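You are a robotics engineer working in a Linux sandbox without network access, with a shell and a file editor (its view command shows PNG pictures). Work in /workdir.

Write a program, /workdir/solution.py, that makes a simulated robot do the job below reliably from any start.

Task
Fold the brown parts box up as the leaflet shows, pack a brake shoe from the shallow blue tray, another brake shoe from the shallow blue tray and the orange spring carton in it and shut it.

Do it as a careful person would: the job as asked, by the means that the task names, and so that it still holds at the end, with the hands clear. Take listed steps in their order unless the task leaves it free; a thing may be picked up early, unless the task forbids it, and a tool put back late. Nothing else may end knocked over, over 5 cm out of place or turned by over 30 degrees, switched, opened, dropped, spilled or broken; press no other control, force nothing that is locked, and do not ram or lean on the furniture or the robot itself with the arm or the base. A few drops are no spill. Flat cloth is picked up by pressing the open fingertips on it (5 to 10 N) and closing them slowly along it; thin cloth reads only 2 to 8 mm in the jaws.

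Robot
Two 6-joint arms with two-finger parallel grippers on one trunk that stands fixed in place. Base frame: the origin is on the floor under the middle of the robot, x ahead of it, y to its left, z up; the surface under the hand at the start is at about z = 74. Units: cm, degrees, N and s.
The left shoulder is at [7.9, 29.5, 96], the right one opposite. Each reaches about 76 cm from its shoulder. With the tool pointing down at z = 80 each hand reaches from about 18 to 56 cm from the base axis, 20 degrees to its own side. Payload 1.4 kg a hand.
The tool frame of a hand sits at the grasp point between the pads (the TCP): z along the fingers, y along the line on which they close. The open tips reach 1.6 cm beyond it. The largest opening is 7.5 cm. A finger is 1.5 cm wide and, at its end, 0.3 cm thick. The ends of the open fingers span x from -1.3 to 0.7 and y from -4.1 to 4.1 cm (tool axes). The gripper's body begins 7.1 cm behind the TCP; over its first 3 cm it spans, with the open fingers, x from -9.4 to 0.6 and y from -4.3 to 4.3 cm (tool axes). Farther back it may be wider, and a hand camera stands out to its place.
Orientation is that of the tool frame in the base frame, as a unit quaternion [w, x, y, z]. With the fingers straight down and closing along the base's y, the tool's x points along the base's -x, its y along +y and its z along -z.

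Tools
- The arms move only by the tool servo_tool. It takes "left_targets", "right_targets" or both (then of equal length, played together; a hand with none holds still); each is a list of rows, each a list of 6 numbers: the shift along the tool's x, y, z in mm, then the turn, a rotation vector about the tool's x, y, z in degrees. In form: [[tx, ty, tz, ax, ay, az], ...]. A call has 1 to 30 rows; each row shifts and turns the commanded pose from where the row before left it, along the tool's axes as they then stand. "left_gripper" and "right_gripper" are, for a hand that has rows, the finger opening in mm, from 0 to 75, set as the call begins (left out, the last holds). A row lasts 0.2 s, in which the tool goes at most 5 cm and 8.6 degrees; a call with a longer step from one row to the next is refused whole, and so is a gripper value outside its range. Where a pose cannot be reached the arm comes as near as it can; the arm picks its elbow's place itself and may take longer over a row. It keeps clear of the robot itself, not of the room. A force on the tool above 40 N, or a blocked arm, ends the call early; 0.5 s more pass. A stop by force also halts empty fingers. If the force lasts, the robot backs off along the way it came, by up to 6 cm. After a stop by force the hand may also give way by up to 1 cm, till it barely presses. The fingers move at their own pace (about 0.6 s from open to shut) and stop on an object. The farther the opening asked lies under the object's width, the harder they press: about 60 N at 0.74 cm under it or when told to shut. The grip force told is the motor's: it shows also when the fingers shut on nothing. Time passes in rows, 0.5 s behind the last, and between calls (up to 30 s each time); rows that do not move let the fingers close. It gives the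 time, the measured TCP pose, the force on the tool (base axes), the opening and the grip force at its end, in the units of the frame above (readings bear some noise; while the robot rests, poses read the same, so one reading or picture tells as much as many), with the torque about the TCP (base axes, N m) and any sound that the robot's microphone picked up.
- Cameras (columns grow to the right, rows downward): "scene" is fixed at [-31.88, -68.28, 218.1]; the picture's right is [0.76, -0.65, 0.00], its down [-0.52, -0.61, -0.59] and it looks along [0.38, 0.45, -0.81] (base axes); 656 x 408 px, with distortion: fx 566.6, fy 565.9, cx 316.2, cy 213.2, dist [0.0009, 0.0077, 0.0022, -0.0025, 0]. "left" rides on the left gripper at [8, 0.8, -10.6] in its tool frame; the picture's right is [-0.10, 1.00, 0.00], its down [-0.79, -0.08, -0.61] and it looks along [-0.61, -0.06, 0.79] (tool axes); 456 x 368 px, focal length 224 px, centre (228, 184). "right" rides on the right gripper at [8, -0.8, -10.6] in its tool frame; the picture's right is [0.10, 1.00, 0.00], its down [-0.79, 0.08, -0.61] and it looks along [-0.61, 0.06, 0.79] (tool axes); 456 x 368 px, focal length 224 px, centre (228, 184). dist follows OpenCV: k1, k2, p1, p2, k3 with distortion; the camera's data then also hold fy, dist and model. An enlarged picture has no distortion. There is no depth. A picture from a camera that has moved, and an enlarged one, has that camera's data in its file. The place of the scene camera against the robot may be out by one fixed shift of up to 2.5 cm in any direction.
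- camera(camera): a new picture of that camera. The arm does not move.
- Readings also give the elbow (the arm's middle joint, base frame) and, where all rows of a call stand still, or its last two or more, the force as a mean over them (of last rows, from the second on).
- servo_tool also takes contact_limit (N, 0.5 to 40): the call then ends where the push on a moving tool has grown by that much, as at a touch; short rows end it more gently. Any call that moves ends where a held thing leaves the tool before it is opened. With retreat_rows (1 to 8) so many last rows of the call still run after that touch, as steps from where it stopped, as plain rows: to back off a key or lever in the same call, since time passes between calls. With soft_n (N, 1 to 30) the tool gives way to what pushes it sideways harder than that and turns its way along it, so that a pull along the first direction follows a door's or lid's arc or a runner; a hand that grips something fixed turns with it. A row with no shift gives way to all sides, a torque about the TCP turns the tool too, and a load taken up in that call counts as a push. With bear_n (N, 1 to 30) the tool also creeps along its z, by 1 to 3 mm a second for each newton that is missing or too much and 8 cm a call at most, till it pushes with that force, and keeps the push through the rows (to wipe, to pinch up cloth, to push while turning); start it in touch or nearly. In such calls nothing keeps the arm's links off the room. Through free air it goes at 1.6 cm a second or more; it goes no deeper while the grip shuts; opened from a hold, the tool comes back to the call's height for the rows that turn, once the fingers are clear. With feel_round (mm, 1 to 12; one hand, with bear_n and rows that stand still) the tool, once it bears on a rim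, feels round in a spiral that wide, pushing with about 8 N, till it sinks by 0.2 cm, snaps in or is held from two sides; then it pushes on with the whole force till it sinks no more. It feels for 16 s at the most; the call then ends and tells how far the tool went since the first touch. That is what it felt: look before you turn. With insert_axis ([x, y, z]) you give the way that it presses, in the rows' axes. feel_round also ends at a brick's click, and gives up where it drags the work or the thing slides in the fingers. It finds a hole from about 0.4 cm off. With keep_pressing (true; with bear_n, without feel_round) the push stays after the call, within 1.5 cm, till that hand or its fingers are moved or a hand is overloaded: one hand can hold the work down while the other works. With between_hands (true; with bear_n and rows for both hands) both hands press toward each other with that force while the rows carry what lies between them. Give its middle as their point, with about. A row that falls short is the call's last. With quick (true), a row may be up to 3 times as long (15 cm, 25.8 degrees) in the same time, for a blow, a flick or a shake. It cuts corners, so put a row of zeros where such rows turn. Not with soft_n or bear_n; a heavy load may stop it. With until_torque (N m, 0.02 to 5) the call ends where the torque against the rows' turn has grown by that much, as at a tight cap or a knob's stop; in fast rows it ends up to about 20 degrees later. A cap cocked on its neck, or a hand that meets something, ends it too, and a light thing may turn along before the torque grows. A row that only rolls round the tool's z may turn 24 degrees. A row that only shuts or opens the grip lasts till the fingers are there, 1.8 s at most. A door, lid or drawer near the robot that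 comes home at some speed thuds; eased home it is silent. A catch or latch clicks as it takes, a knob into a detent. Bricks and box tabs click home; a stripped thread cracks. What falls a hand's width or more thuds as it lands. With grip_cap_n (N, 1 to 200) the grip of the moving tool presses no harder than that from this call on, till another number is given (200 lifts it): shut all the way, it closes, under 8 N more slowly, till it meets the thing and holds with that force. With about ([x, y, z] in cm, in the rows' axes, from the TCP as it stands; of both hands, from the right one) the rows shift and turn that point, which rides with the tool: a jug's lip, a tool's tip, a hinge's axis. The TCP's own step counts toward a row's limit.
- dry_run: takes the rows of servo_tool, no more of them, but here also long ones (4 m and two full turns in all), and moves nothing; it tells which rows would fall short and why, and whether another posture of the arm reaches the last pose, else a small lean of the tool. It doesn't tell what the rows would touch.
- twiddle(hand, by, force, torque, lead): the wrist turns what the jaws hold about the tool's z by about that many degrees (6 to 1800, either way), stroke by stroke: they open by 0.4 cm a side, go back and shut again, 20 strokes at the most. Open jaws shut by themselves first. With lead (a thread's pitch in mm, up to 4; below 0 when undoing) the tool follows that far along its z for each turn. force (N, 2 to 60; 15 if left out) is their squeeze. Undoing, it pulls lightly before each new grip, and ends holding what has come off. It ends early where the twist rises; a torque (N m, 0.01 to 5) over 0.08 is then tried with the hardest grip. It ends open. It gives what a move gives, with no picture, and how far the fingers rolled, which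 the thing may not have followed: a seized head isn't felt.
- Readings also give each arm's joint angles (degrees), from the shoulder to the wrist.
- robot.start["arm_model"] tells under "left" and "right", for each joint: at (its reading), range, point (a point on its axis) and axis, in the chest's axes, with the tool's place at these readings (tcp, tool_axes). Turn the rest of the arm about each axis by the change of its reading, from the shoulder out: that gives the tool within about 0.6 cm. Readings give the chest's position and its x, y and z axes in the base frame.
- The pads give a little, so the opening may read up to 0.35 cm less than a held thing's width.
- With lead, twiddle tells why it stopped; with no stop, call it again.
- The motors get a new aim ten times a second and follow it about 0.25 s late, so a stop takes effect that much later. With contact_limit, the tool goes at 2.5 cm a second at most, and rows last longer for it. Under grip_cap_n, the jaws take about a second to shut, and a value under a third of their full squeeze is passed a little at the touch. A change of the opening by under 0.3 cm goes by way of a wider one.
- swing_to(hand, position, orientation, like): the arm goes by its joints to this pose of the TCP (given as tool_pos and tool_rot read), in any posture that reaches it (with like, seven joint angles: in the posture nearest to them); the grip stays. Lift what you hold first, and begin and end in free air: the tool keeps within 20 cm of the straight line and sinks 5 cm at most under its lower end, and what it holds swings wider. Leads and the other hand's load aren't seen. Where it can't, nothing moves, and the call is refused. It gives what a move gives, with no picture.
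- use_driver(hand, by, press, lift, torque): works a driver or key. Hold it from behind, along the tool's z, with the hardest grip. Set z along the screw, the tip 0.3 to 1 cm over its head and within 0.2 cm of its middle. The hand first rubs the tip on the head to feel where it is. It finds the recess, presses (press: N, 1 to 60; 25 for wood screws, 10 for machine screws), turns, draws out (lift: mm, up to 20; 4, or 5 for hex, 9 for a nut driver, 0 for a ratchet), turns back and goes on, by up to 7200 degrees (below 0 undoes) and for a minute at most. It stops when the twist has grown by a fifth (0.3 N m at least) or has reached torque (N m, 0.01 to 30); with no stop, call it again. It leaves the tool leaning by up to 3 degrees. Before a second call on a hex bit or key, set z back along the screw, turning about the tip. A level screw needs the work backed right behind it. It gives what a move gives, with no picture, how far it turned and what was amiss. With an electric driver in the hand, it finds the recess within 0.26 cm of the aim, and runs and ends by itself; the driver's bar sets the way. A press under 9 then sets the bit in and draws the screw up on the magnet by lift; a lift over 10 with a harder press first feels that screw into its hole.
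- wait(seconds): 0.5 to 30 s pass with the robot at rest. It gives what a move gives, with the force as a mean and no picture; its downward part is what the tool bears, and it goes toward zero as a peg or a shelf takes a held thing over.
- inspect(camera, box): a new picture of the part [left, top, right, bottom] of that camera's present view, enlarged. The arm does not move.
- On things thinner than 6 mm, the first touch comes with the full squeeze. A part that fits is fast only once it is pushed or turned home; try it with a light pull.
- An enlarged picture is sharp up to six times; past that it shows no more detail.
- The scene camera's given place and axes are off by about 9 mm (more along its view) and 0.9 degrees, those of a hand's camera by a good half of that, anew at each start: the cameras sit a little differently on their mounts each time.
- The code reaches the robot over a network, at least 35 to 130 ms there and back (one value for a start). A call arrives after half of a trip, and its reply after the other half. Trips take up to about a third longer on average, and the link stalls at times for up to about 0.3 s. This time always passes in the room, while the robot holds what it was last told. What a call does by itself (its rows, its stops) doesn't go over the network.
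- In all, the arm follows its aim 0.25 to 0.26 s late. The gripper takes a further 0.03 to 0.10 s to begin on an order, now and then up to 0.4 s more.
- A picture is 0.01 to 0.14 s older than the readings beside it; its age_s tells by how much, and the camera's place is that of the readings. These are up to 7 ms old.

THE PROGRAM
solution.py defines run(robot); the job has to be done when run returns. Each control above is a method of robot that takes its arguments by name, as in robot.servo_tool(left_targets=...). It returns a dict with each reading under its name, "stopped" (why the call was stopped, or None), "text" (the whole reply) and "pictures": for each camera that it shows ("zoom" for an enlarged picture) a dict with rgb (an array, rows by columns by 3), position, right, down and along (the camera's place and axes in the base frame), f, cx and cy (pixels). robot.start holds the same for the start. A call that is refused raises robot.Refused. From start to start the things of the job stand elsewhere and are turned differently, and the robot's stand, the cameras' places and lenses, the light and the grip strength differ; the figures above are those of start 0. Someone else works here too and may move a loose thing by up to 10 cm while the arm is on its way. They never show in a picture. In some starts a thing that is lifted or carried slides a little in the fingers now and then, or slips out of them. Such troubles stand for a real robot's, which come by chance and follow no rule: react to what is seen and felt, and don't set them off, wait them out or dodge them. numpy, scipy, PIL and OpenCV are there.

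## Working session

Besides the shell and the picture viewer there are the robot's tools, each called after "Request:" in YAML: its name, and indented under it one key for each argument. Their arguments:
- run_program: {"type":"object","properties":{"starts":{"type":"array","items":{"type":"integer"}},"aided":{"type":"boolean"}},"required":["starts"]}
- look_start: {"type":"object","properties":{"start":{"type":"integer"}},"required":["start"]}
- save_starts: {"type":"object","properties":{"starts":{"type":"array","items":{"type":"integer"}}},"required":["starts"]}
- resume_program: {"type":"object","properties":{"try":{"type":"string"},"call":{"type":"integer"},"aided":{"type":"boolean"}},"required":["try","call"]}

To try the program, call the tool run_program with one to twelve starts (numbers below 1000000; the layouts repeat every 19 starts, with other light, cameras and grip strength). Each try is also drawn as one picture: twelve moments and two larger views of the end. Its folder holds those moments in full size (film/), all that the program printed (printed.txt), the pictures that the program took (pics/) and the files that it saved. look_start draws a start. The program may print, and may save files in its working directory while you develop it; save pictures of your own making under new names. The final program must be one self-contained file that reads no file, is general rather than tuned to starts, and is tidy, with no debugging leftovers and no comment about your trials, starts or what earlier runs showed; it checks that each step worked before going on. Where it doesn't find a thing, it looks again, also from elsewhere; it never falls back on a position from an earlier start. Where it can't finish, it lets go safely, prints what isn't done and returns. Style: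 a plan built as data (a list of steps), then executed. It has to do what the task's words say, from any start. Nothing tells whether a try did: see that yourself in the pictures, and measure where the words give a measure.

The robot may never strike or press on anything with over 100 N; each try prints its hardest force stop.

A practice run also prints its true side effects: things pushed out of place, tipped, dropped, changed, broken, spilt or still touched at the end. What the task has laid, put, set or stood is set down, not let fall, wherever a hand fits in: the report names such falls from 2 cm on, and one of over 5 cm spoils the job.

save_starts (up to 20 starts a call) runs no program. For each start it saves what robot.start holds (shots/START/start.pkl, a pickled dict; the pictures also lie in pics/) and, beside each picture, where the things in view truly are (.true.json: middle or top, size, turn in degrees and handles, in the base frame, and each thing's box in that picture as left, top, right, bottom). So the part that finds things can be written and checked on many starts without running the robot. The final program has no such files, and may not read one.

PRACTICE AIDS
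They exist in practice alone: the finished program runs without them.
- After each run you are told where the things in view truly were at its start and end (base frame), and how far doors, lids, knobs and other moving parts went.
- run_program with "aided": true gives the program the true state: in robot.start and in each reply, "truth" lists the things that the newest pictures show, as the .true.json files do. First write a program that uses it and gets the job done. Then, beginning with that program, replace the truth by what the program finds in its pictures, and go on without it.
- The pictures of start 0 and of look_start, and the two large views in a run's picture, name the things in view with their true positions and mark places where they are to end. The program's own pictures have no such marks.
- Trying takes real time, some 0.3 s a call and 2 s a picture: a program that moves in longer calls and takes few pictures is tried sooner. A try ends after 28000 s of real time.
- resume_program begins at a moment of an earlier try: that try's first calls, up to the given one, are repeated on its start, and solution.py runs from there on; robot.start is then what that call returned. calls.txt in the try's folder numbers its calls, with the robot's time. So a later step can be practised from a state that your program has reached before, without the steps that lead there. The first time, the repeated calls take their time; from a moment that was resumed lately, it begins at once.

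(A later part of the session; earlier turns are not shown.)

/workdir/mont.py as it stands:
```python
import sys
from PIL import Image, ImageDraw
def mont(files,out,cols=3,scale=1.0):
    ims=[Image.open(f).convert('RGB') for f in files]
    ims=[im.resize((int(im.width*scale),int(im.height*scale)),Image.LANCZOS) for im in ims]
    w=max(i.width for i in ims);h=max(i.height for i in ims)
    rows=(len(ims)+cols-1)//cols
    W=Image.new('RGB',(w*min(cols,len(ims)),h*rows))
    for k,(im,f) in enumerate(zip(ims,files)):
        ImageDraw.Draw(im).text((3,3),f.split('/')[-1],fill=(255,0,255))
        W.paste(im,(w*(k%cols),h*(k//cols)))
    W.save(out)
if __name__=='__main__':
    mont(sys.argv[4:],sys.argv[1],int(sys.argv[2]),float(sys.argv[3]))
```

Request:
run_program:
  starts: [7,8,12,1]
  aided: true

```text
start 7: the program ran to its end; ended at 156 s after 104 calls; force stops 0; side effects: none; picture: runs/005_start7/film.png
truly, at the start (base frame, cm): brown parts box middle [30.8, 20.2, 74.1], turned 7.0 degrees; brake shoe middle [37.7, -17.6, 75.4], turned -86.0 degrees; brown parts box inside top [30.8, 20.4, 74.3], turned 7.0 degrees; brake shoe middle [47.1, -16.2, 75.4], turned -79.0 degrees; orange spring carton middle [28.4, -18.9, 75.4], turned -86.0 degrees; green t-shirt middle [30.5, -53.3, 79.3], its own corners (two of the hem, then the upper outer ends) [[37.1, -52.4, 74.6], [35.9, -49.8, 74.5], [39.2, -53.5, 74.5], [32.7, -42.7, 79.8]], the middle of its top edge [27.3, -49.6, 84.7], 11% lying open; large white tub middle [43.5, -54.0, 78.2], turned -90.0 degrees; brown parts box front wall middle [32.4, 8.6, 74.1], turned to -0.0 degrees (shut 90.0, open 0.0); brown parts box right side middle [43.0, 21.8, 74.1], turned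 to 0.0 degrees (shut 90.0, open 0.0); brown parts box right front ear middle [44.5, 10.2, 74.1], turned to -0.0 degrees (shut 90.0, open 0.0); brown parts box wall top middle [32.8, 5.7, 74.1], turned to -0.0 degrees (shut 90.0, open 0.0); brown parts box inner wall middle [33.1, 2.9, 74.1], turned to -0.0 degrees (shut 90.0, open 0.0); red t-shirt middle [54.3, -53.4, 79.3], its own corners (two of the hem, then the upper outer ends) [[53.4, -46.9, 74.6], [50.8, -48.1, 74.5], [54.5, -44.8, 74.5], [43.7, -51.3, 79.8]], the middle of its top edge [50.6, -56.7, 84.7], 11% lying open; brown parts box back wall middle [29.3, 31.9, 74.1], turned to -0.0 degrees (shut 90.0, open 0.0); brown parts box left side middle [18.7, 18.6, 74.1], turned to 0.0 degrees (shut 90.0, open 0.0); brown parts box right back ear middle [41.4, 33.4, 74.1], turned to 0.0 degrees (shut 90.0, open 0.0)
truly, at the end (base frame, cm): brown parts box middle [30.8, 20.2, 74.1], turned 7.0 degrees; brake shoe middle [37.7, -17.6, 75.4], turned -86.0 degrees; brown parts box inside top [30.8, 20.4, 74.3], turned 7.0 degrees; brake shoe middle [47.1, -16.2, 75.4], turned -79.0 degrees; orange spring carton middle [28.4, -18.9, 75.4], turned -86.0 degrees; green t-shirt middle [30.5, -53.3, 79.3], its own corners (two of the hem, then the upper outer ends) [[37.1, -52.4, 74.6], [35.9, -49.8, 74.5], [39.2, -53.5, 74.5], [32.7, -42.7, 79.8]], the middle of its top edge [27.3, -49.6, 84.7], 11% lying open; brown parts box lid flap middle [26.5, 53.6, 74.1], turned to 0.0 degrees (shut 90.0, open 0.0); brown parts box left lid wing middle [16.7, 41.8, 74.1], turned to 0.0 degrees (shut 90.0, open 0.0); large white tub middle [43.5, -54.0, 78.2], turned -90.0 degrees; brown parts box lid middle [27.9, 43.0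, 74.1], turned to 0.0 degrees (shut 90.0, open 0.0); shallow blue tray middle [37.8, -17.6, 74.5], turned -82.0 degrees; red t-shirt middle [54.3, -53.4, 79.3], its own corners (two of the hem, then the upper outer ends) [[53.4, -46.9, 74.6], [50.8, -48.1, 74.5], [54.5, -44.8, 74.5], [43.7, -51.3, 79.8]], the middle of its top edge [50.6, -56.7, 84.7], 11% lying open; brown parts box left back ear middle [17.2, 30.2, 74.1], turned to 0.0 degrees (shut 90.0, open 0.0); brown parts box right lid wing middle [38.9, 44.8, 74.1], turned to 0.0 degrees (shut 90.0, open 0.0); brown parts box back wall middle [29.3, 31.9, 74.1], turned to -0.0 degrees (shut 90.0, open 0.0); brown parts box right back ear middle [41.4, 33.4, 74.1], turned to 0.0 degrees (shut 90.0, open 0.0)
truly, parts that move: brown parts box front wall turns from 90 (shut) to 0 (open) degrees: -0 at the start, -0 to -0 on the way, -0 at the end; brown parts box right side turns from 90 (shut) to 0 (open) degrees: 0 at the start, 0 to 0 on the way, 0 at the end; brown parts box right front ear turns from 90 (shut) to 0 (open) degrees: -0 at the start, -0 to -0 on the way, -0 at the end; brown parts box wall top turns from 90 (shut) to 0 (open) degrees: -0 at the start, -0 to -0 on the way, -0 at the end; brown parts box inner wall turns from 90 (shut) to 0 (open) degrees: -0 at the start, -0 to -0 on the way, -0 at the end; brown parts box back wall turns from 90 (shut) to 0 (open) degrees: -0 at the start, -0 to -0 on the way, -0 at the end; brown parts box left side turns from 90 (shut) to 0 (open) degrees: 0 at the start, 0 to 0 on the way, 0 at the end; brown parts box right back ear turns from 90 (shut) to 0 (open) degrees: 0 at the start, 0 to 0 on the way, 0 at the end

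start 8: the program ran to its end; ended at 156 s after 100 calls; force stops 0; side effects: none; picture: runs/005_start8/film.png
truly, at the start (base frame, cm): brown parts box middle [37.4, 15.0, 74.1], turned 16.0 degrees; brake shoe middle [49.1, -21.3, 75.4], turned -85.0 degrees; brown parts box inside top [37.4, 15.2, 74.3], turned 16.0 degrees; brake shoe middle [58.5, -19.8, 75.4], turned -78.0 degrees; orange spring carton middle [39.7, -22.7, 75.4], turned -85.0 degrees; brown parts box left side middle [25.7, 11.6, 74.1], turned to 0.0 degrees (shut 90.0, open 0.0); brown parts box left front ear middle [29.0, 0.3, 74.1], turned to -0.0 degrees (shut 90.0, open 0.0); brown parts box left back ear middle [22.4, 22.8, 74.1], turned to 0.0 degrees (shut 90.0, open 0.0); brown parts box front wall middle [40.7, 3.8, 74.1], turned to -0.0 degrees (shut 90.0, open 0.0); brown parts box back wall middle [34.1, 26.3, 74.1], turned to -0.0 degrees (shut 90.0, open 0.0); shallow blue tray middle [49.1, -21.3, 74.5], turned -81.0 degrees; brown parts box wall top middle [41.5, 1.0, 74.1], turned to -0.0 degrees (shut 90.0, open 0.0); brown parts box inner wall middle [42.3, -1.7, 74.1], turned to -0.0 degrees (shut 90.0, open 0.0); brown parts box right side middle [49.1, 18.5, 74.1], turned to 0.0 degrees (shut 90.0, open 0.0); brown parts box right front ear middle [52.4, 7.2, 74.1], turned to -0.0 degrees (shut 90.0, open 0.0); brown parts box right back ear middle [45.8, 29.7, 74.1], turned to 0.0 degrees (shut 90.0, open 0.0)
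truly, at the end (base frame, cm): brown parts box middle [37.4, 15.0, 74.1], turned 16.0 degrees; brake shoe middle [49.1, -21.3, 75.4], turned -85.0 degrees; brown parts box inside top [37.4, 15.2, 74.3], turned 16.0 degrees; brake shoe middle [58.5, -19.8, 75.4], turned -78.0 degrees; orange spring carton middle [39.7, -22.7, 75.4], turned -85.0 degrees; green t-shirt middle [35.5, -58.3, 79.3], its own corners (two of the hem, then the upper outer ends) [[42.1, -57.4, 74.6], [40.9, -54.8, 74.5], [44.2, -58.5, 74.5], [37.7, -47.7, 79.8]], the middle of its top edge [32.3, -54.6, 84.7], 11% lying open; brown parts box lid flap middle [27.9, 47.3, 74.1], turned to 0.0 degrees (shut 90.0, open 0.0); brown parts box left lid wing middle [20.1, 34.2, 74.1], turned to 0.0 degrees (shut 90.0, open 0.0); shallow blue tray middle [49.1, -21.3, 74.5], turned -81.0 degrees; brown parts box lid middle [30.9, 37.0, 74.1], turned to 0.0 degrees (shut 90.0, open 0.0); large white tub middle [48.5, -59.0, 78.2], turned -90.0 degrees; brown parts box right lid wing middle [41.6, 40.5, 74.1], turned to 0.0 degrees (shut 90.0, open 0.0); red t-shirt middle [59.3, -58.4, 79.3], its own corners (two of the hem, then the upper outer ends) [[58.4, -51.9, 74.6], [55.8, -53.1, 74.5], [59.5, -49.8, 74.5], [48.7, -56.3, 79.8]], the middle of its top edge [55.6, -61.7, 84.7], 11% lying open; brown parts box left back ear middle [22.4, 22.8, 74.1], turned to 0.0 degrees (shut 90.0, open 0.0); brown parts box back wall middle [34.1, 26.3, 74.1], turned to -0.0 degrees (shut 90.0, open 0.0); brown parts box left front ear middle [29.0, 0.3, 74.1], turned to -0.0 degrees (shut 90.0, open 0.0)
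truly, parts that move: brown parts box left side turns from 90 (shut) to 0 (open) degrees: 0 at the start, 0 to 0 on the way, 0 at the end; brown parts box left front ear turns from 90 (shut) to 0 (open) degrees: -0 at the start, -0 to -0 on the way, -0 at the end; brown parts box left back ear turns from 90 (shut) to 0 (open) degrees: 0 at the start, 0 to 0 on the way, 0 at the end; brown parts box front wall turns from 90 (shut) to 0 (open) degrees: -0 at the start, -0 to -0 on the way, -0 at the end; brown parts box back wall turns from 90 (shut) to 0 (open) degrees: -0 at the start, -0 to -0 on the way, -0 at the end; brown parts box wall top turns from 90 (shut) to 0 (open) degrees: -0 at the start, -0 to -0 on the way, -0 at the end; brown parts box inner wall turns from 90 (shut) to 0 (open) degrees: -0 at the start, -0 to -0 on the way, -0 at the end; brown parts box right side turns from 90 (shut) to 0 (open) degrees: 0 at the start, 0 to 0 on the way, 0 at the end

start 12: the program ran to its end; ended at 150 s after 100 calls; force stops 0; side effects: none; picture: runs/005_start12/film.png
truly, at the start (base frame, cm): brown parts box middle [33.1, 17.9, 74.1], turned -4.0 degrees; brake shoe middle [37.2, -21.4, 75.4], turned 109.0 degrees; brown parts box inside top [33.1, 18.1, 74.3], turned -4.0 degrees; brake shoe middle [46.3, -18.7, 75.4], turned 102.0 degrees; orange spring carton middle [55.4, -16.1, 75.4], turned 102.0 degrees; green t-shirt middle [35.5, -53.3, 79.3], its own corners (two of the hem, then the upper outer ends) [[42.1, -52.4, 74.6], [40.9, -49.8, 74.5], [44.2, -53.5, 74.5], [37.7, -42.7, 79.8]], the middle of its top edge [32.3, -49.6, 84.7], 11% lying open; brown parts box front wall middle [32.4, 6.2, 74.1], turned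 to -0.0 degrees (shut 90.0, open 0.0); large white tub middle [48.5, -54.0, 78.2], turned -90.0 degrees; brown parts box wall top middle [32.2, 3.3, 74.1], turned to -0.0 degrees (shut 90.0, open 0.0); brown parts box inner wall middle [32.0, 0.5, 74.1], turned to -0.0 degrees (shut 90.0, open 0.0); brown parts box left side middle [20.9, 18.7, 74.1], turned to 0.0 degrees (shut 90.0, open 0.0); brown parts box right front ear middle [44.5, 5.4, 74.1], turned to -0.0 degrees (shut 90.0, open 0.0); brown parts box right side middle [45.3, 17.1, 74.1], turned to 0.0 degrees (shut 90.0, open 0.0); brown parts box back wall middle [33.9, 29.6, 74.1], turned to -0.0 degrees (shut 90.0, open 0.0); red t-shirt middle [59.3, -53.4, 79.3], its own corners (two of the hem, then the upper outer ends) [[58.4, -46.9, 74.6], [55.8, -48.1, 74.5], [59.5, -44.8, 74.5], [48.7, -51.3, 79.8]], the middle of its top edge [55.6, -56.7, 84.7], 11% lying open; brown parts box left back ear middle [21.7, 30.4, 74.1], turned to 0.0 degrees (shut 90.0, open 0.0)
truly, at the end (base frame, cm): brown parts box middle [33.1, 17.9, 74.1], turned -4.0 degrees; brake shoe middle [37.2, -21.4, 75.4], turned 109.0 degrees; brown parts box inside top [33.1, 18.1, 74.3], turned -4.0 degrees; brake shoe middle [46.3, -18.7, 75.4], turned 102.0 degrees; orange spring carton middle [55.4, -16.1, 75.4], turned 102.0 degrees; green t-shirt middle [35.5, -53.3, 79.3], its own corners (two of the hem, then the upper outer ends) [[42.1, -52.4, 74.6], [40.9, -49.8, 74.5], [44.2, -53.5, 74.5], [37.7, -42.7, 79.8]], the middle of its top edge [32.3, -49.6, 84.7], 11% lying open; brown parts box left lid wing middle [23.5, 41.9, 74.1], turned to 0.0 degrees (shut 90.0, open 0.0); brown parts box lid flap middle [35.4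, 51.5, 74.1], turned to 0.0 degrees (shut 90.0, open 0.0); large white tub middle [48.5, -54.0, 78.2], turned -90.0 degrees; shallow blue tray middle [46.3, -18.7, 74.5], turned 106.0 degrees; brown parts box lid middle [34.6, 40.8, 74.1], turned to 0.0 degrees (shut 90.0, open 0.0); brown parts box left back ear middle [21.7, 30.4, 74.1], turned to 0.0 degrees (shut 90.0, open 0.0); red t-shirt middle [59.3, -53.4, 79.3], its own corners (two of the hem, then the upper outer ends) [[58.4, -46.9, 74.6], [55.8, -48.1, 74.5], [59.5, -44.8, 74.5], [48.7, -51.3, 79.8]], the middle of its top edge [55.6, -56.7, 84.7], 11% lying open; brown parts box back wall middle [33.9, 29.6, 74.1], turned to -0.0 degrees (shut 90.0, open 0.0); brown parts box right lid wing middle [45.8, 40.4, 74.1], turned to 0.0 degrees (shut 90.0, open 0.0)
truly, parts that move: brown parts box front wall turns from 90 (shut) to 0 (open) degrees: -0 at the start, -0 to -0 on the way, -0 at the end; brown parts box wall top turns from 90 (shut) to 0 (open) degrees: -0 at the start, -0 to -0 on the way, -0 at the end; brown parts box inner wall turns from 90 (shut) to 0 (open) degrees: -0 at the start, -0 to -0 on the way, -0 at the end; brown parts box left side turns from 90 (shut) to 0 (open) degrees: 0 at the start, 0 to 0 on the way, 0 at the end; brown parts box right front ear turns from 90 (shut) to 0 (open) degrees: -0 at the start, -0 to -0 on the way, -0 at the end; brown parts box right side turns from 90 (shut) to 0 (open) degrees: 0 at the start, 0 to 0 on the way, 0 at the end; brown parts box back wall turns from 90 (shut) to 0 (open) degrees: -0 at the start, -0 to -0 on the way, -0 at the end; brown parts box left back ear turns from 90 (shut) to 0 (open) degrees: 0 at the start, 0 to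 0 on the way, 0 at the end

start 1: the program ran to its end; ended at 135 s after 100 calls; force stops 0; side effects: none; picture: runs/005_start1/film.png
truly, at the start (base frame, cm): brown parts box middle [30.0, 16.0, 74.1], turned -7.0 degrees; brake shoe middle [42.9, -17.6, 75.4], turned -99.0 degrees; brown parts box inside top [30.1, 16.2, 74.3], turned -7.0 degrees; brake shoe middle [33.6, -15.6, 75.4], turned -106.0 degrees; orange spring carton middle [24.4, -13.6, 75.4], turned -106.0 degrees; shallow blue tray middle [33.7, -15.6, 74.5], turned -102.0 degrees; brown parts box inner wall middle [27.9, -1.3, 74.1], turned to -0.0 degrees (shut 90.0, open 0.0); brown parts box wall top middle [28.3, 1.5, 74.1], turned to -0.0 degrees (shut 90.0, open 0.0); brown parts box front wall middle [28.6, 4.4, 74.1], turned to -0.0 degrees (shut 90.0, open 0.0); brown parts box right front ear middle [40.7, 2.9, 74.1], turned to -0.0 degrees (shut 90.0, open 0.0); brown parts box right side middle [42.2, 14.5, 74.1], turned to 0.0 degrees (shut 90.0, open 0.0); brown parts box left side middle [17.9, 17.5, 74.1], turned to 0.0 degrees (shut 90.0, open 0.0); brown parts box back wall middle [31.5, 27.7, 74.1], turned to -0.0 degrees (shut 90.0, open 0.0); brown parts box left front ear middle [16.5, 5.9, 74.1], turned to -0.0 degrees (shut 90.0, open 0.0); brown parts box right back ear middle [43.6, 26.1, 74.1], turned to 0.0 degrees (shut 90.0, open 0.0); brown parts box left back ear middle [19.4, 29.1, 74.1], turned to 0.0 degrees (shut 90.0, open 0.0)
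truly, at the end (base frame, cm): brown parts box middle [30.0, 16.0, 74.1], turned -7.0 degrees; brake shoe middle [42.9, -17.6, 75.4], turned -99.0 degrees; brown parts box inside top [30.1, 16.2, 74.3], turned -7.0 degrees; brake shoe middle [33.6, -15.6, 75.4], turned -106.0 degrees; orange spring carton middle [24.4, -13.6, 75.4], turned -106.0 degrees; green t-shirt middle [30.5, -53.3, 79.3], its own corners (two of the hem, then the upper outer ends) [[37.1, -52.4, 74.6], [35.9, -49.8, 74.5], [39.2, -53.5, 74.5], [32.7, -42.7, 79.8]], the middle of its top edge [27.3, -49.6, 84.7], 11% lying open; large white tub middle [43.5, -54.0, 78.2], turned -90.0 degrees; shallow blue tray middle [33.7, -15.6, 74.5], turned -102.0 degrees; brown parts box lid flap middle [34.2, 49.4, 74.1], turned to 0.0 degrees (shut 90.0, open 0.0); red t-shirt middle [54.3, -53.4, 79.3], its own corners (two of the hem, then the upper outer ends) [[53.4, -46.9, 74.6], [50.8, -48.1, 74.5], [54.5, -44.8, 74.5], [43.7, -51.3, 79.8]], the middle of its top edge [50.6, -56.7, 84.7], 11% lying open; brown parts box lid middle [32.9, 38.8, 74.1], turned to 0.0 degrees (shut 90.0, open 0.0); brown parts box back wall middle [31.5, 27.7, 74.1], turned to -0.0 degrees (shut 90.0, open 0.0); brown parts box inner wall middle [27.9, -1.3, 74.1], turned to -0.0 degrees (shut 90.0, open 0.0); brown parts box right lid wing middle [44.0, 37.7, 74.1], turned to 0.0 degrees (shut 90.0, open 0.0)
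truly, parts that move: brown parts box inner wall turns from 90 (shut) to 0 (open) degrees: -0 at the start, -0 to -0 on the way, -0 at the end; brown parts box wall top turns from 90 (shut) to 0 (open) degrees: -0 at the start, -0 to -0 on the way, -0 at the end; brown parts box front wall turns from 90 (shut) to 0 (open) degrees: -0 at the start, -0 to -0 on the way, -0 at the end; brown parts box right front ear turns from 90 (shut) to 0 (open) degrees: -0 at the start, -0 to -0 on the way, -0 at the end; brown parts box right side turns from 90 (shut) to 0 (open) degrees: 0 at the start, 0 to 0 on the way, 0 at the end; brown parts box left side turns from 90 (shut) to 0 (open) degrees: 0 at the start, 0 to 0 on the way, 0 at the end; brown parts box back wall turns from 90 (shut) to 0 (open) degrees: -0 at the start, -0 to -0 on the way, -0 at the end; brown parts box left front ear turns from 90 (shut) to 0 (open) degrees: -0 at the start, -0 to -0 on the way, -0 at the end
```

```bash
cd /workdir; ls runs; for R in $(ls -d runs/* | tail -4); do cat $R/printed.txt | cut -c1-300; done;  python3 mont.py v/a.png 2 1 $(ls runs/005*/pics/*zoom.png )
```

```text
002_start10
003_start7
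004_start7
005_start1
005_start12
005_start7
005_start8
t=3.8 left cmd [14. 58. 98.] err [0.03 0.02 0.1 ] [ 0.1  0.1 -0.2] F [-1.0, -5.3, -2.9] open 7.48 
t=3.8 right cmd [ 30. -38.  98.] err [-0.05 -0.28  0.  ] [-0.3 -0.1  0. ] F [-1.5, 0.9, -1.0] open 7.49 
        box [30.0, 16.0, 74.1] -7.0 0 {}
   IK margin left [-19.  10. 133.  53.  70. 180.] -61.514456682044596
   STOP None ['left hand out of reach, approached as far as the arm can: row 6 (row 6: joint 6 at its end (1 is at the shoulder); short by 0.5 cm and 7.0 degrees)']
t=63.6 left cmd [30. 20. 97.] err [0.21 0.08 0.18] [ 0.1  0.  -0.3] F [-1.7, -0.2, 0.2] open 7.48 
        box [30.0, 16.0, 74.1] -7.0 0 {}
t=67.0 left cmd [14. 58. 98.] err [-0.02  0.11  0.18] [ 0.1  0.1 -0.1] F [-0.4, -4.7, -2.0] open 7.48 
        box [30.0, 16.0, 74.1] -7.0 0 {}
t=68.6 left cmd [14. 58. 98.] err [-0.05  0.2   0.22] [0. 0. 0.] F [-0.6, 0.0, 0.3] open 0.0 
        box [30.0, 16.0, 74.1] -7.0 0 {}
t=131.2 right cmd [ 30. -20.  97.] err [-0.04 -0.37 -0.21] [-0.2 -0.1 -0.3] F [2.0, 0.8, -0.3] open 7.49 
        box [30.0, 16.0, 74.1] -7.0 0 {}
t=133.2 right cmd [ 30. -38.  98.] err [-0.12  0.15  0.28] [-0.7 -0.1 -0.3] F [-1.7, 1.0, -1.9] open 7.49 
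        box [30.0, 16.0, 74.1] -7.0 0 {}
t=134.8 right cmd [ 30. -38.  98.] err [-0.04  0.27  0.29] [-0.2 -0.1 -0.3] F [-0.7, 0.7, -0.7] open 0.0 
        box [30.0, 16.0, 74.1] -7.0 0 {}
                                                                                                                                                                                                                                                                                                            
t=4.1 left cmd [14. 58. 98.] err [-0.06 -0.03 -0.03] [ 0.2 -0.1 -0.4] F [-1.0, -4.2, -2.5] open 7.48 
t=4.1 right cmd [ 30. -38.  98.] err [ 0.06 -0.16 -0.08] [-0.1 -0.1 -0. ] F [-0.6, -0.1, -1.2] open 7.51 
        box [33.1, 17.9, 74.1] -4.0 0 {}
   IK margin left [  24.   -7.  151.    8.  106. -178.] -60.45030926597573
   STOP None ['left hand out of reach, approached as far as the arm can: row 6 (row 6: joint 6 at its end (1 is at the shoulder); short by 0.4 cm and 7.0 degrees)']
t=79.1 left cmd [30. 20. 97.] err [-0.14 -0.01  0.06] [ 0.  -0.1  0.5] F [1.4, 0.0, -0.7] open 7.48 
        box [33.1, 17.9, 74.1] -4.0 0 {}
t=82.5 left cmd [14. 58. 98.] err [-0.07  0.06  0.19] [ 0.2 -0.3 -0.1] F [-1.4, -2.4, -3.0] open 7.48 
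        box [33.1, 17.9, 74.1] -4.0 0 {}
t=84.2 left cmd [14. 58. 98.] err [-0.02  0.04  0.2 ] [ 0.2 -0.1 -0. ] F [0.5, -0.4, 0.1] open 0.01 
        box [33.1, 17.9, 74.1] -4.0 0 {}
   IK margin right [ 51.  43.  80.  34.  59. 180.] -61.578224217629725
   STOP None ['right hand out of reach, approached as far as the arm can: row 4 (row 4: joint 6 at its end (1 is at the shoulder); short by 0.3 cm and 3.0 degrees)']
   IK margin right [  54.   44.   80.   36.   57. -178.] -59.56110799400702
   STOP None ['right hand out of reach, approached as far as the arm can: row 1 (row 1: joint 6 at its end (1 is at the shoulder); short by 0.3 cm and 7.0 degrees)']
t=146.0 right cmd [ 30. -20.  97.] err [-0.01  0.1  -0.1 ] [ 0.6 -0.6 -0. ] F [0.7, 1.2, -0.4] open 7.51 
        box [33.1, 17.9, 74.1] -4.0 0 {}
t=148.0 right cmd [ 30. -38.  98.] err [ 0.12 -0.09 -0.07] [ 0.1 -1.  -0. ] F [-2.3, 0.9, -0.7] open 7.51 
        box [33.1, 17.9, 74.1] -4.0 0 {}
t=149.7 right cmd [ 30. -38.  98.] err [ 0.13 -0.07 -0.02] [ 0.2 -1.   0.1] F [0.0, 0.3, -0.7] open 0.01 
        box [33.1, 17.9, 74.1] -4.0 0 {}
                                                                                                                                                                                                                                                                                                            
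t=3.8 left cmd [14. 58. 98.] err [ 0.02 -0.1  -0.12] [ 0.1  0.1 -0.2] F [-0.6, -5.4, -2.5] open 7.49 
t=3.8 right cmd [ 30. -38.  98.] err [ 0.11 -0.2  -0.11] [-0.1 -0.1  0.1] F [1.4, -1.2, -1.5] open 7.51 
        box [30.8, 20.2, 74.1] 7.0 0 {}
   IK margin left [ 28.  12.  99.  76.  76. 179.] -61.11723072269538
   STOP None ['left hand out of reach, approached as far as the arm can: row 2 (row 2: joint 6 at its end (1 is at the shoulder); short by 0.3 cm and 5.0 degrees)']
t=79.9 left cmd [30. 20. 97.] err [0.   0.33 0.02] [ 0.5 -0.1 -0.5] F [-3.0, 1.7, -1.9] open 7.49 
        box [30.8, 20.2, 74.1] 7.0 0 {}
t=83.3 left cmd [14. 58. 98.] err [ 0.12 -0.06  0.14] [ 0.1 -0.2 -0.6] F [-0.2, -4.2, -1.5] open 7.49 
        box [30.8, 20.2, 74.1] 7.0 0 {}
t=85.3 left cmd [14. 58. 98.] err [ 0.12 -0.02  0.16] [ 0.4 -0.2 -0.1] F [-0.6, 0.7, -1.0] open 0.0 
        box [30.8, 20.2, 74.1] 7.0 0 {}
t=151.6 right cmd [ 30. -20.  97.] err [-0.07 -0.05 -0.09] [ 0.3 -0.1 -0.2] F [3.6, 0.4, 1.7] open 7.51 
        box [30.8, 20.2, 74.1] 7.0 0 {}
t=153.6 right cmd [ 30. -38.  98.] err [-0.03 -0.26 -0.15] [-0.6 -0.3 -0.3] F [1.2, -0.2, 1.0] open 7.51 
        box [30.8, 20.2, 74.1] 7.0 0 {}
t=155.4 right cmd [ 30. -38.  98.] err [-0.11 -0.2  -0.14] [-0.1 -0.1 -0.3] F [-0.7, 0.2, 0.7] open 0.0 
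        box [30.8, 20.2, 74.1] 7.0 0 {}
                                                                                                                                                                                                                                                                                                            
t=4.0 left cmd [14. 58. 98.] err [ 0.13 -0.21  0.09] [ 0.1 -0.1 -0.2] F [-0.7, -3.7, -3.0] open 7.5 
t=4.0 right cmd [ 30. -38.  98.] err [-0.06 -0.02 -0.07] [-0.3  0.1 -0. ] F [-0.6, 0.8, -1.6] open 7.49 
        box [37.4, 15.0, 74.1] 16.0 0 {}
t=79.2 left cmd [30. 20. 97.] err [-0.19 -0.2  -0.1 ] [ 0.3 -0.3 -0.6] F [0.4, -0.4, -0.9] open 7.5 
        box [37.4, 15.0, 74.1] 16.0 0 {}
t=82.5 left cmd [14. 58. 98.] err [ 0.04 -0.19  0.06] [ 0.7 -0.5 -0.4] F [-1.7, -2.6, -1.6] open 7.5 
        box [37.4, 15.0, 74.1] 16.0 0 {}
t=84.1 left cmd [14. 58. 98.] err [ 0.14 -0.17  0.07] [ 0.6 -0.3 -0.2] F [-0.5, -0.7, 0.1] open 0.01 
        box [37.4, 15.0, 74.1] 16.0 0 {}
   IK margin right [  45.   33.  103.   14.   68. -180.] -61.69584348103396
   STOP None ['right hand out of reach, approached as far as the arm can: row 5 (row 5: joint 6 at its end (1 is at the shoulder); short by 0.3 cm and 3.0 degrees)']
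t=152.4 right cmd [ 30. -20.  97.] err [-0.26  0.13 -0.14] [0.6 0.2 0.2] F [0.6, 0.1, -1.2] open 7.49 
        box [37.4, 15.0, 74.1] 16.0 0 {}
t=154.4 right cmd [ 30. -38.  98.] err [-0.31 -0.16 -0.01] [-0.1 -0.3 -0.1] F [0.9, 0.0, 0.6] open 7.49 
        box [37.4, 15.0, 74.1] 16.0 0 {}
t=156.0 right cmd [ 30. -38.  98.] err [-0.33 -0.09  0.02] [ 0.2 -0.1 -0.2] F [0.6, 0.1, -0.4] open 0.0 
        box [37.4, 15.0, 74.1] 16.0 0 {}
                                                                                                                                                                                                                                                                                                            
```

View /workdir/v/a.png

```text
read_image /workdir/v/a.png failed: ret.returncode=1, ret.stderr=b'convert: the picture is 1312x4120 pixels; each side may be at most 4096\n'
```

```bash
cd /workdir; cat > exp/rect.py <<'E'
exec(open('src/kin.py').read())
import pickle
L=pickle.load(open('runs/005_start7/log.pkl','rb'))
for l in L[:6]: print(l['cam'],l['pic']['f'])
seen=set()
for l in L:
  for t in l['truth']:
    if t['name'] not in seen and ('flap' in t['name'] or 'wing' in t['name'] or 'parts box' not in t['name']): print(t)
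    seen.add(t['name'])
p=L[1]['pic']
cv2.imwrite('v/a.png',cv2.resize(p['rgb'][:,:,::-1],None,fx=3,fy=3,interpolation=cv2.INTER_CUBIC))
E
python3 exp/rect.py | cut -c1-260
```

```text
scene 566.6
scene 1240.6
scene 3391.8
scene 3391.8
scene 3391.8
left 224.3
{'name': 'brake shoe', 'centre': [37.7, -17.6, 75.4], 'size': [9.5, 5.0, 2.0], 'yaw': -86.0, 'tilt': 0, 'foot_top_z': [74.4, 76.4]}
{'name': 'orange spring carton', 'centre': [28.4, -18.9, 75.4], 'size': [7.5, 4.0, 2.0], 'yaw': -86.0, 'tilt': 0, 'foot_top_z': [74.4, 76.4]}
{'name': 'green t-shirt', 'centre': [30.5, -53.3, 79.3], 'corners': [[19.6, -58.1, 82.7], [39.9, -60.4, 74.7], [38.3, -46.5, 77.8], [20.6, -45.9, 76.7]], 'top_z': 86.8, 'own_corners': [[37.1, -52.4, 74.6], [35.9, -49.8, 74.5], [39.2, -53.5, 74.5], [32.7, -42.7
{'name': 'brown parts box lid flap', 'centre': [26.5, 53.6, 74.1], 'handles': [[26.3, 55.0, 74.1]], 'moves': 'turns', 'axis': [0.99, 0.13, 0.0], 'pivot': [26.7, 51.5, 74.1], 'now': 0.0, 'shut_open': [90.0, 0.0]}
{'name': 'brown parts box left lid wing', 'centre': [16.7, 41.8, 74.1], 'handles': [[15.1, 42.8, 74.1]], 'moves': 'turns', 'axis': [-0.13, 0.99, 0.0], 'pivot': [18.7, 41.8, 74.1], 'now': 0.0, 'shut_open': [90.0, 0.0]}
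{'name': 'large white tub', 'centre': [43.5, -54.0, 78.2], 'size': [30.0, 53.0, 8.5], 'yaw': -90.0, 'tilt': 0, 'foot_top_z': [74.0, 82.5]}
{'name': 'shallow blue tray', 'centre': [37.8, -17.6, 74.5], 'size': [15.0, 32.0, 1.0], 'yaw': -82.0, 'tilt': 0, 'foot_top_z': [74.0, 75.0]}
{'name': 'red t-shirt', 'centre': [54.3, -53.4, 79.3], 'corners': [[46.9, -63.4, 76.7], [59.2, -64.4, 82.7], [61.5, -44.1, 74.7], [47.5, -45.7, 77.8]], 'top_z': 86.8, 'own_corners': [[53.4, -46.9, 74.6], [50.8, -48.1, 74.5], [54.5, -44.8, 74.5], [43.7, -51.3, 
{'name': 'brown parts box right lid wing', 'centre': [38.9, 44.8, 74.1], 'handles': [[40.2, 46.1, 74.1]], 'moves': 'turns', 'axis': [0.13, -0.99, 0.0], 'pivot': [37.0, 44.2, 74.1], 'now': 0.0, 'shut_open': [90.0, 0.0]}
{'name': 'box leaflet', 'centre': [62.7, 23.5, 87.3], 'size': [42.0, 19.3, 26.5], 'yaw': -85.0, 'tilt': 0, 'foot_top_z': [74.0, 100.5]}
```

View /workdir/v/a.png

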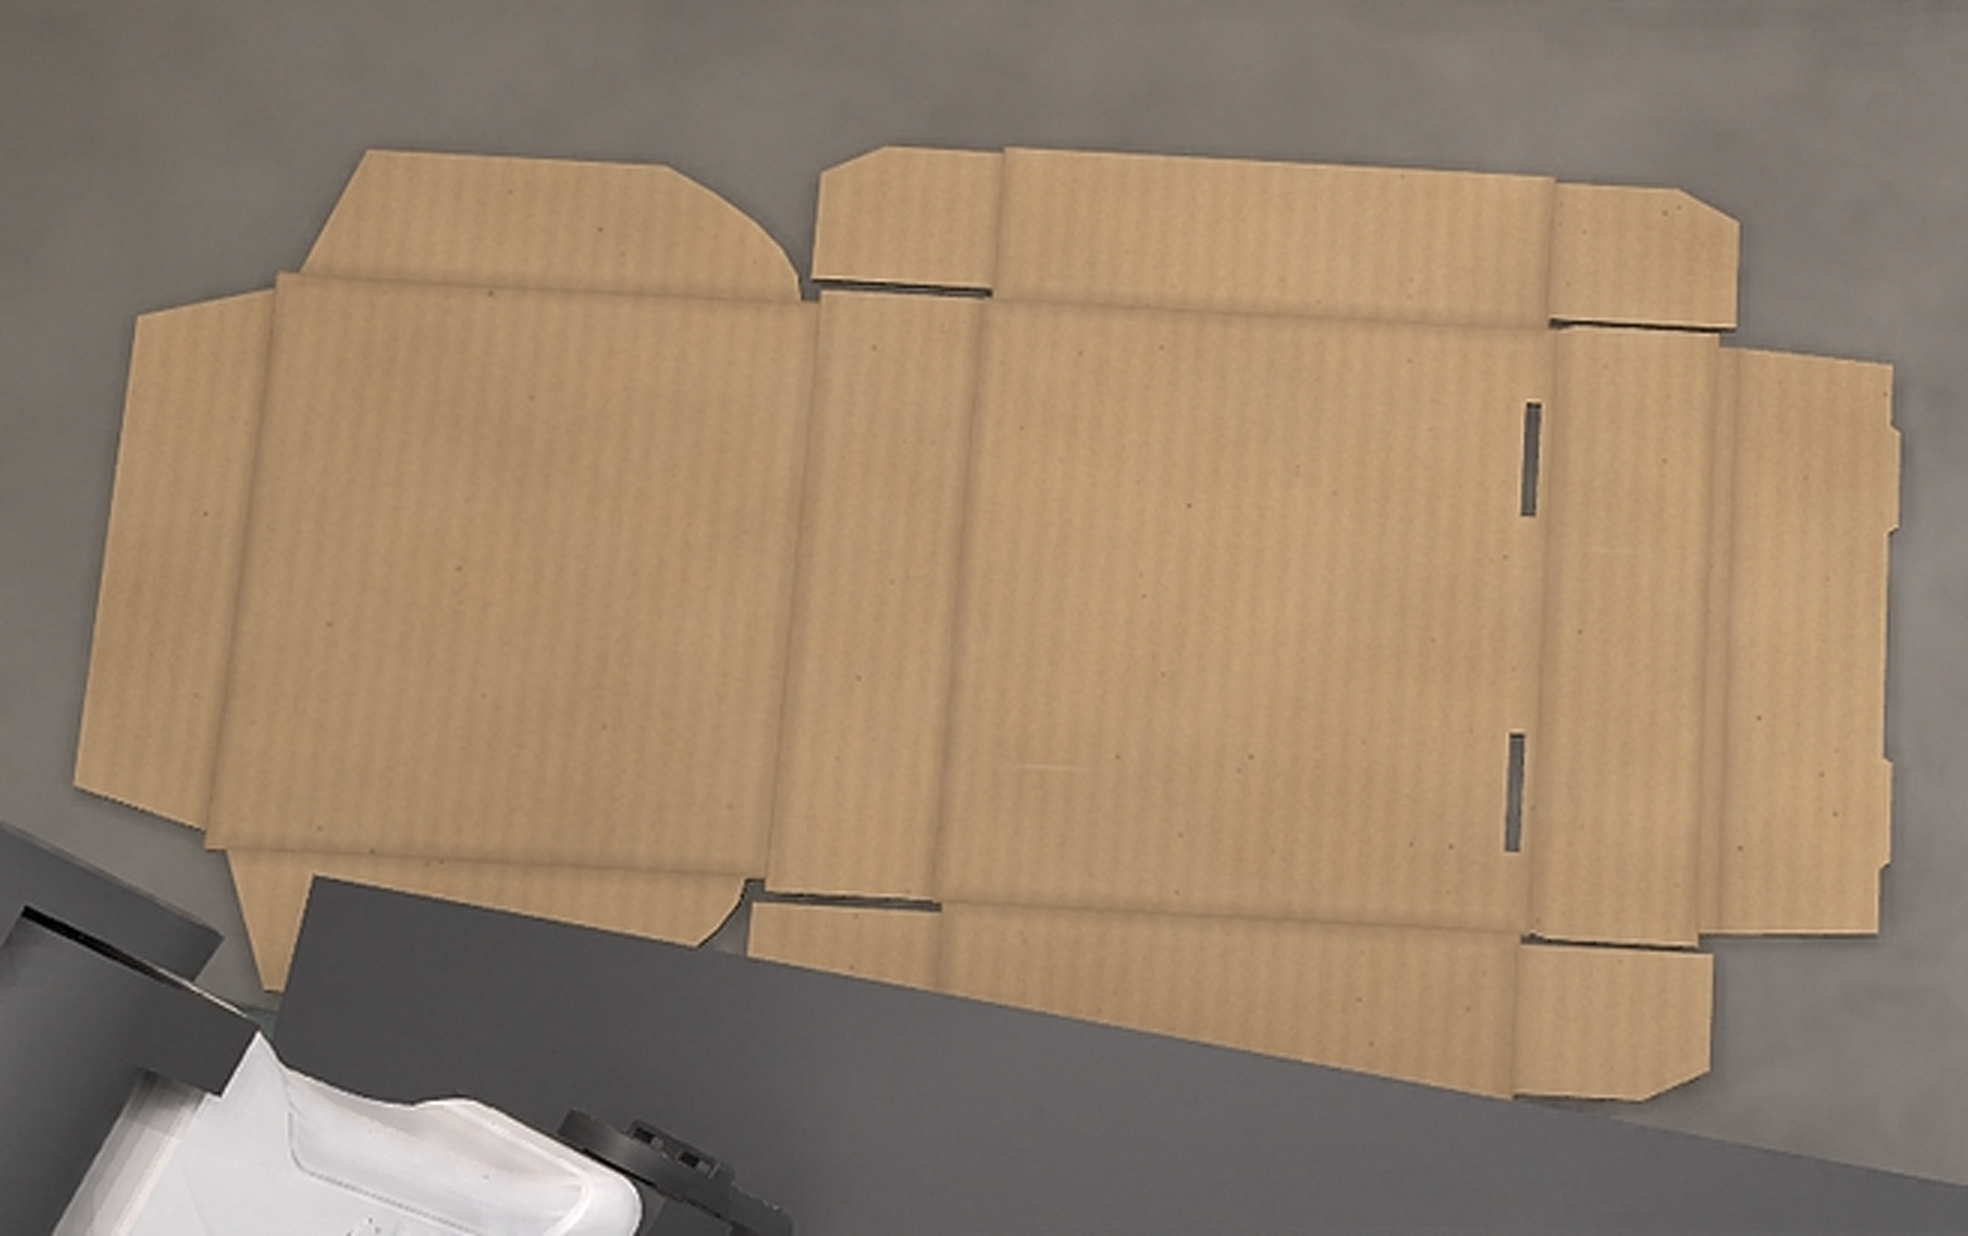

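```bash
cd /workdir; cat > exp/rect.py <<'E'
exec(open('src/kin.py').read())
import pickle
L=pickle.load(open('runs/005_start7/log.pkl','rb'))[1:5]+pickle.load(open('runs/003_start7/log.pkl','rb'))[5:11]
p=L[0]['pic']
px=np.array([[279,271],[206,848],[817,304],[768,879],[1719,334],[1698,946],[1549,329],[1521,934],[992,299],[942,901]],float)
px=(px+0.5)/3-0.5
uv=np.array([[9.25,31.55],[-9.25,31.55],[9.25,14.26],[-9.25,14.26],[9.8,-14.26],[-9.8,-14.26],[9.65,-8.82],[-9.65,-8.82],[9.65,8.82],[-9.65,8.82]])
n=(px-[p['cx'],p['cy']])/p['f']
ok,rv,tv=cv2.solvePnP(np.c_[uv,np.zeros(len(uv))],n,np.eye(3),None)
R=cv2.Rodrigues(rv)[0]; H=np.c_[R[:,:2],tv]
b=np.c_[n,np.ones(len(n))]@np.linalg.inv(H).T; print(np.round(b[:,:2]/b[:,2:]-uv,2))
S=70
# image: x = (v0 - v)*S, y=(16-u)*S
def view(v0,v1):
    A=np.array([[0,-1/S,16],[-1/S,0,v0],[0,0,1]])
    size=(int((v0-v1)*S),int(14*S)); out=None
    for l in L:
        q=l['pic']; K=np.array([[q['f'],0,q['cx']],[0,q['f'],q['cy']],[0,0,1]])
        w=cv2.warpPerspective(q['rgb'][:,:,::-1],K@H@A,size,flags=cv2.WARP_INVERSE_MAP|cv2.INTER_CUBIC)
        m=cv2.warpPerspective(np.ones(q['rgb'].shape[:2],np.float32),K@H@A,size,flags=cv2.WARP_INVERSE_MAP)>0.999
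        m=ndimage.binary_erosion(m,iterations=5)
        if out is None: out=w
        else: out[m]=w[m]
    o=out.copy()
    for v in range(v1,v0+1):
        cv2.line(o,(int((v0-v)*S),0),(int((v0-v)*S),2000),(255,0,0),1); cv2.putText(out,str(v),(int((v0-v)*S)+2,15),0,0.5,(0,255,255))
    for u in range(2,17):
        cv2.line(o,(0,(16-u)*S),(3000,(16-u)*S),(255,0,0),1); cv2.putText(out,str(u),(2,(16-u)*S-2),0,0.5,(0,255,255))
    return cv2.addWeighted(out,0.8,o,0.2,0)
cv2.imwrite('v/a.png',np.vstack([view(36,8)[:650],view(7,-21)]))
E
python3 exp/rect.py | cut -c1-260
```

```text
[[ 0.06 -0.02]
 [ 0.03 -0.05]
 [-0.08  0.13]
 [ 0.01 -0.02]
 [-0.03  0.  ]
 [ 0.04 -0.03]
 [-0.01 -0.04]
 [-0.03 -0.05]
 [-0.01  0.04]
 [ 0.02  0.05]]
```

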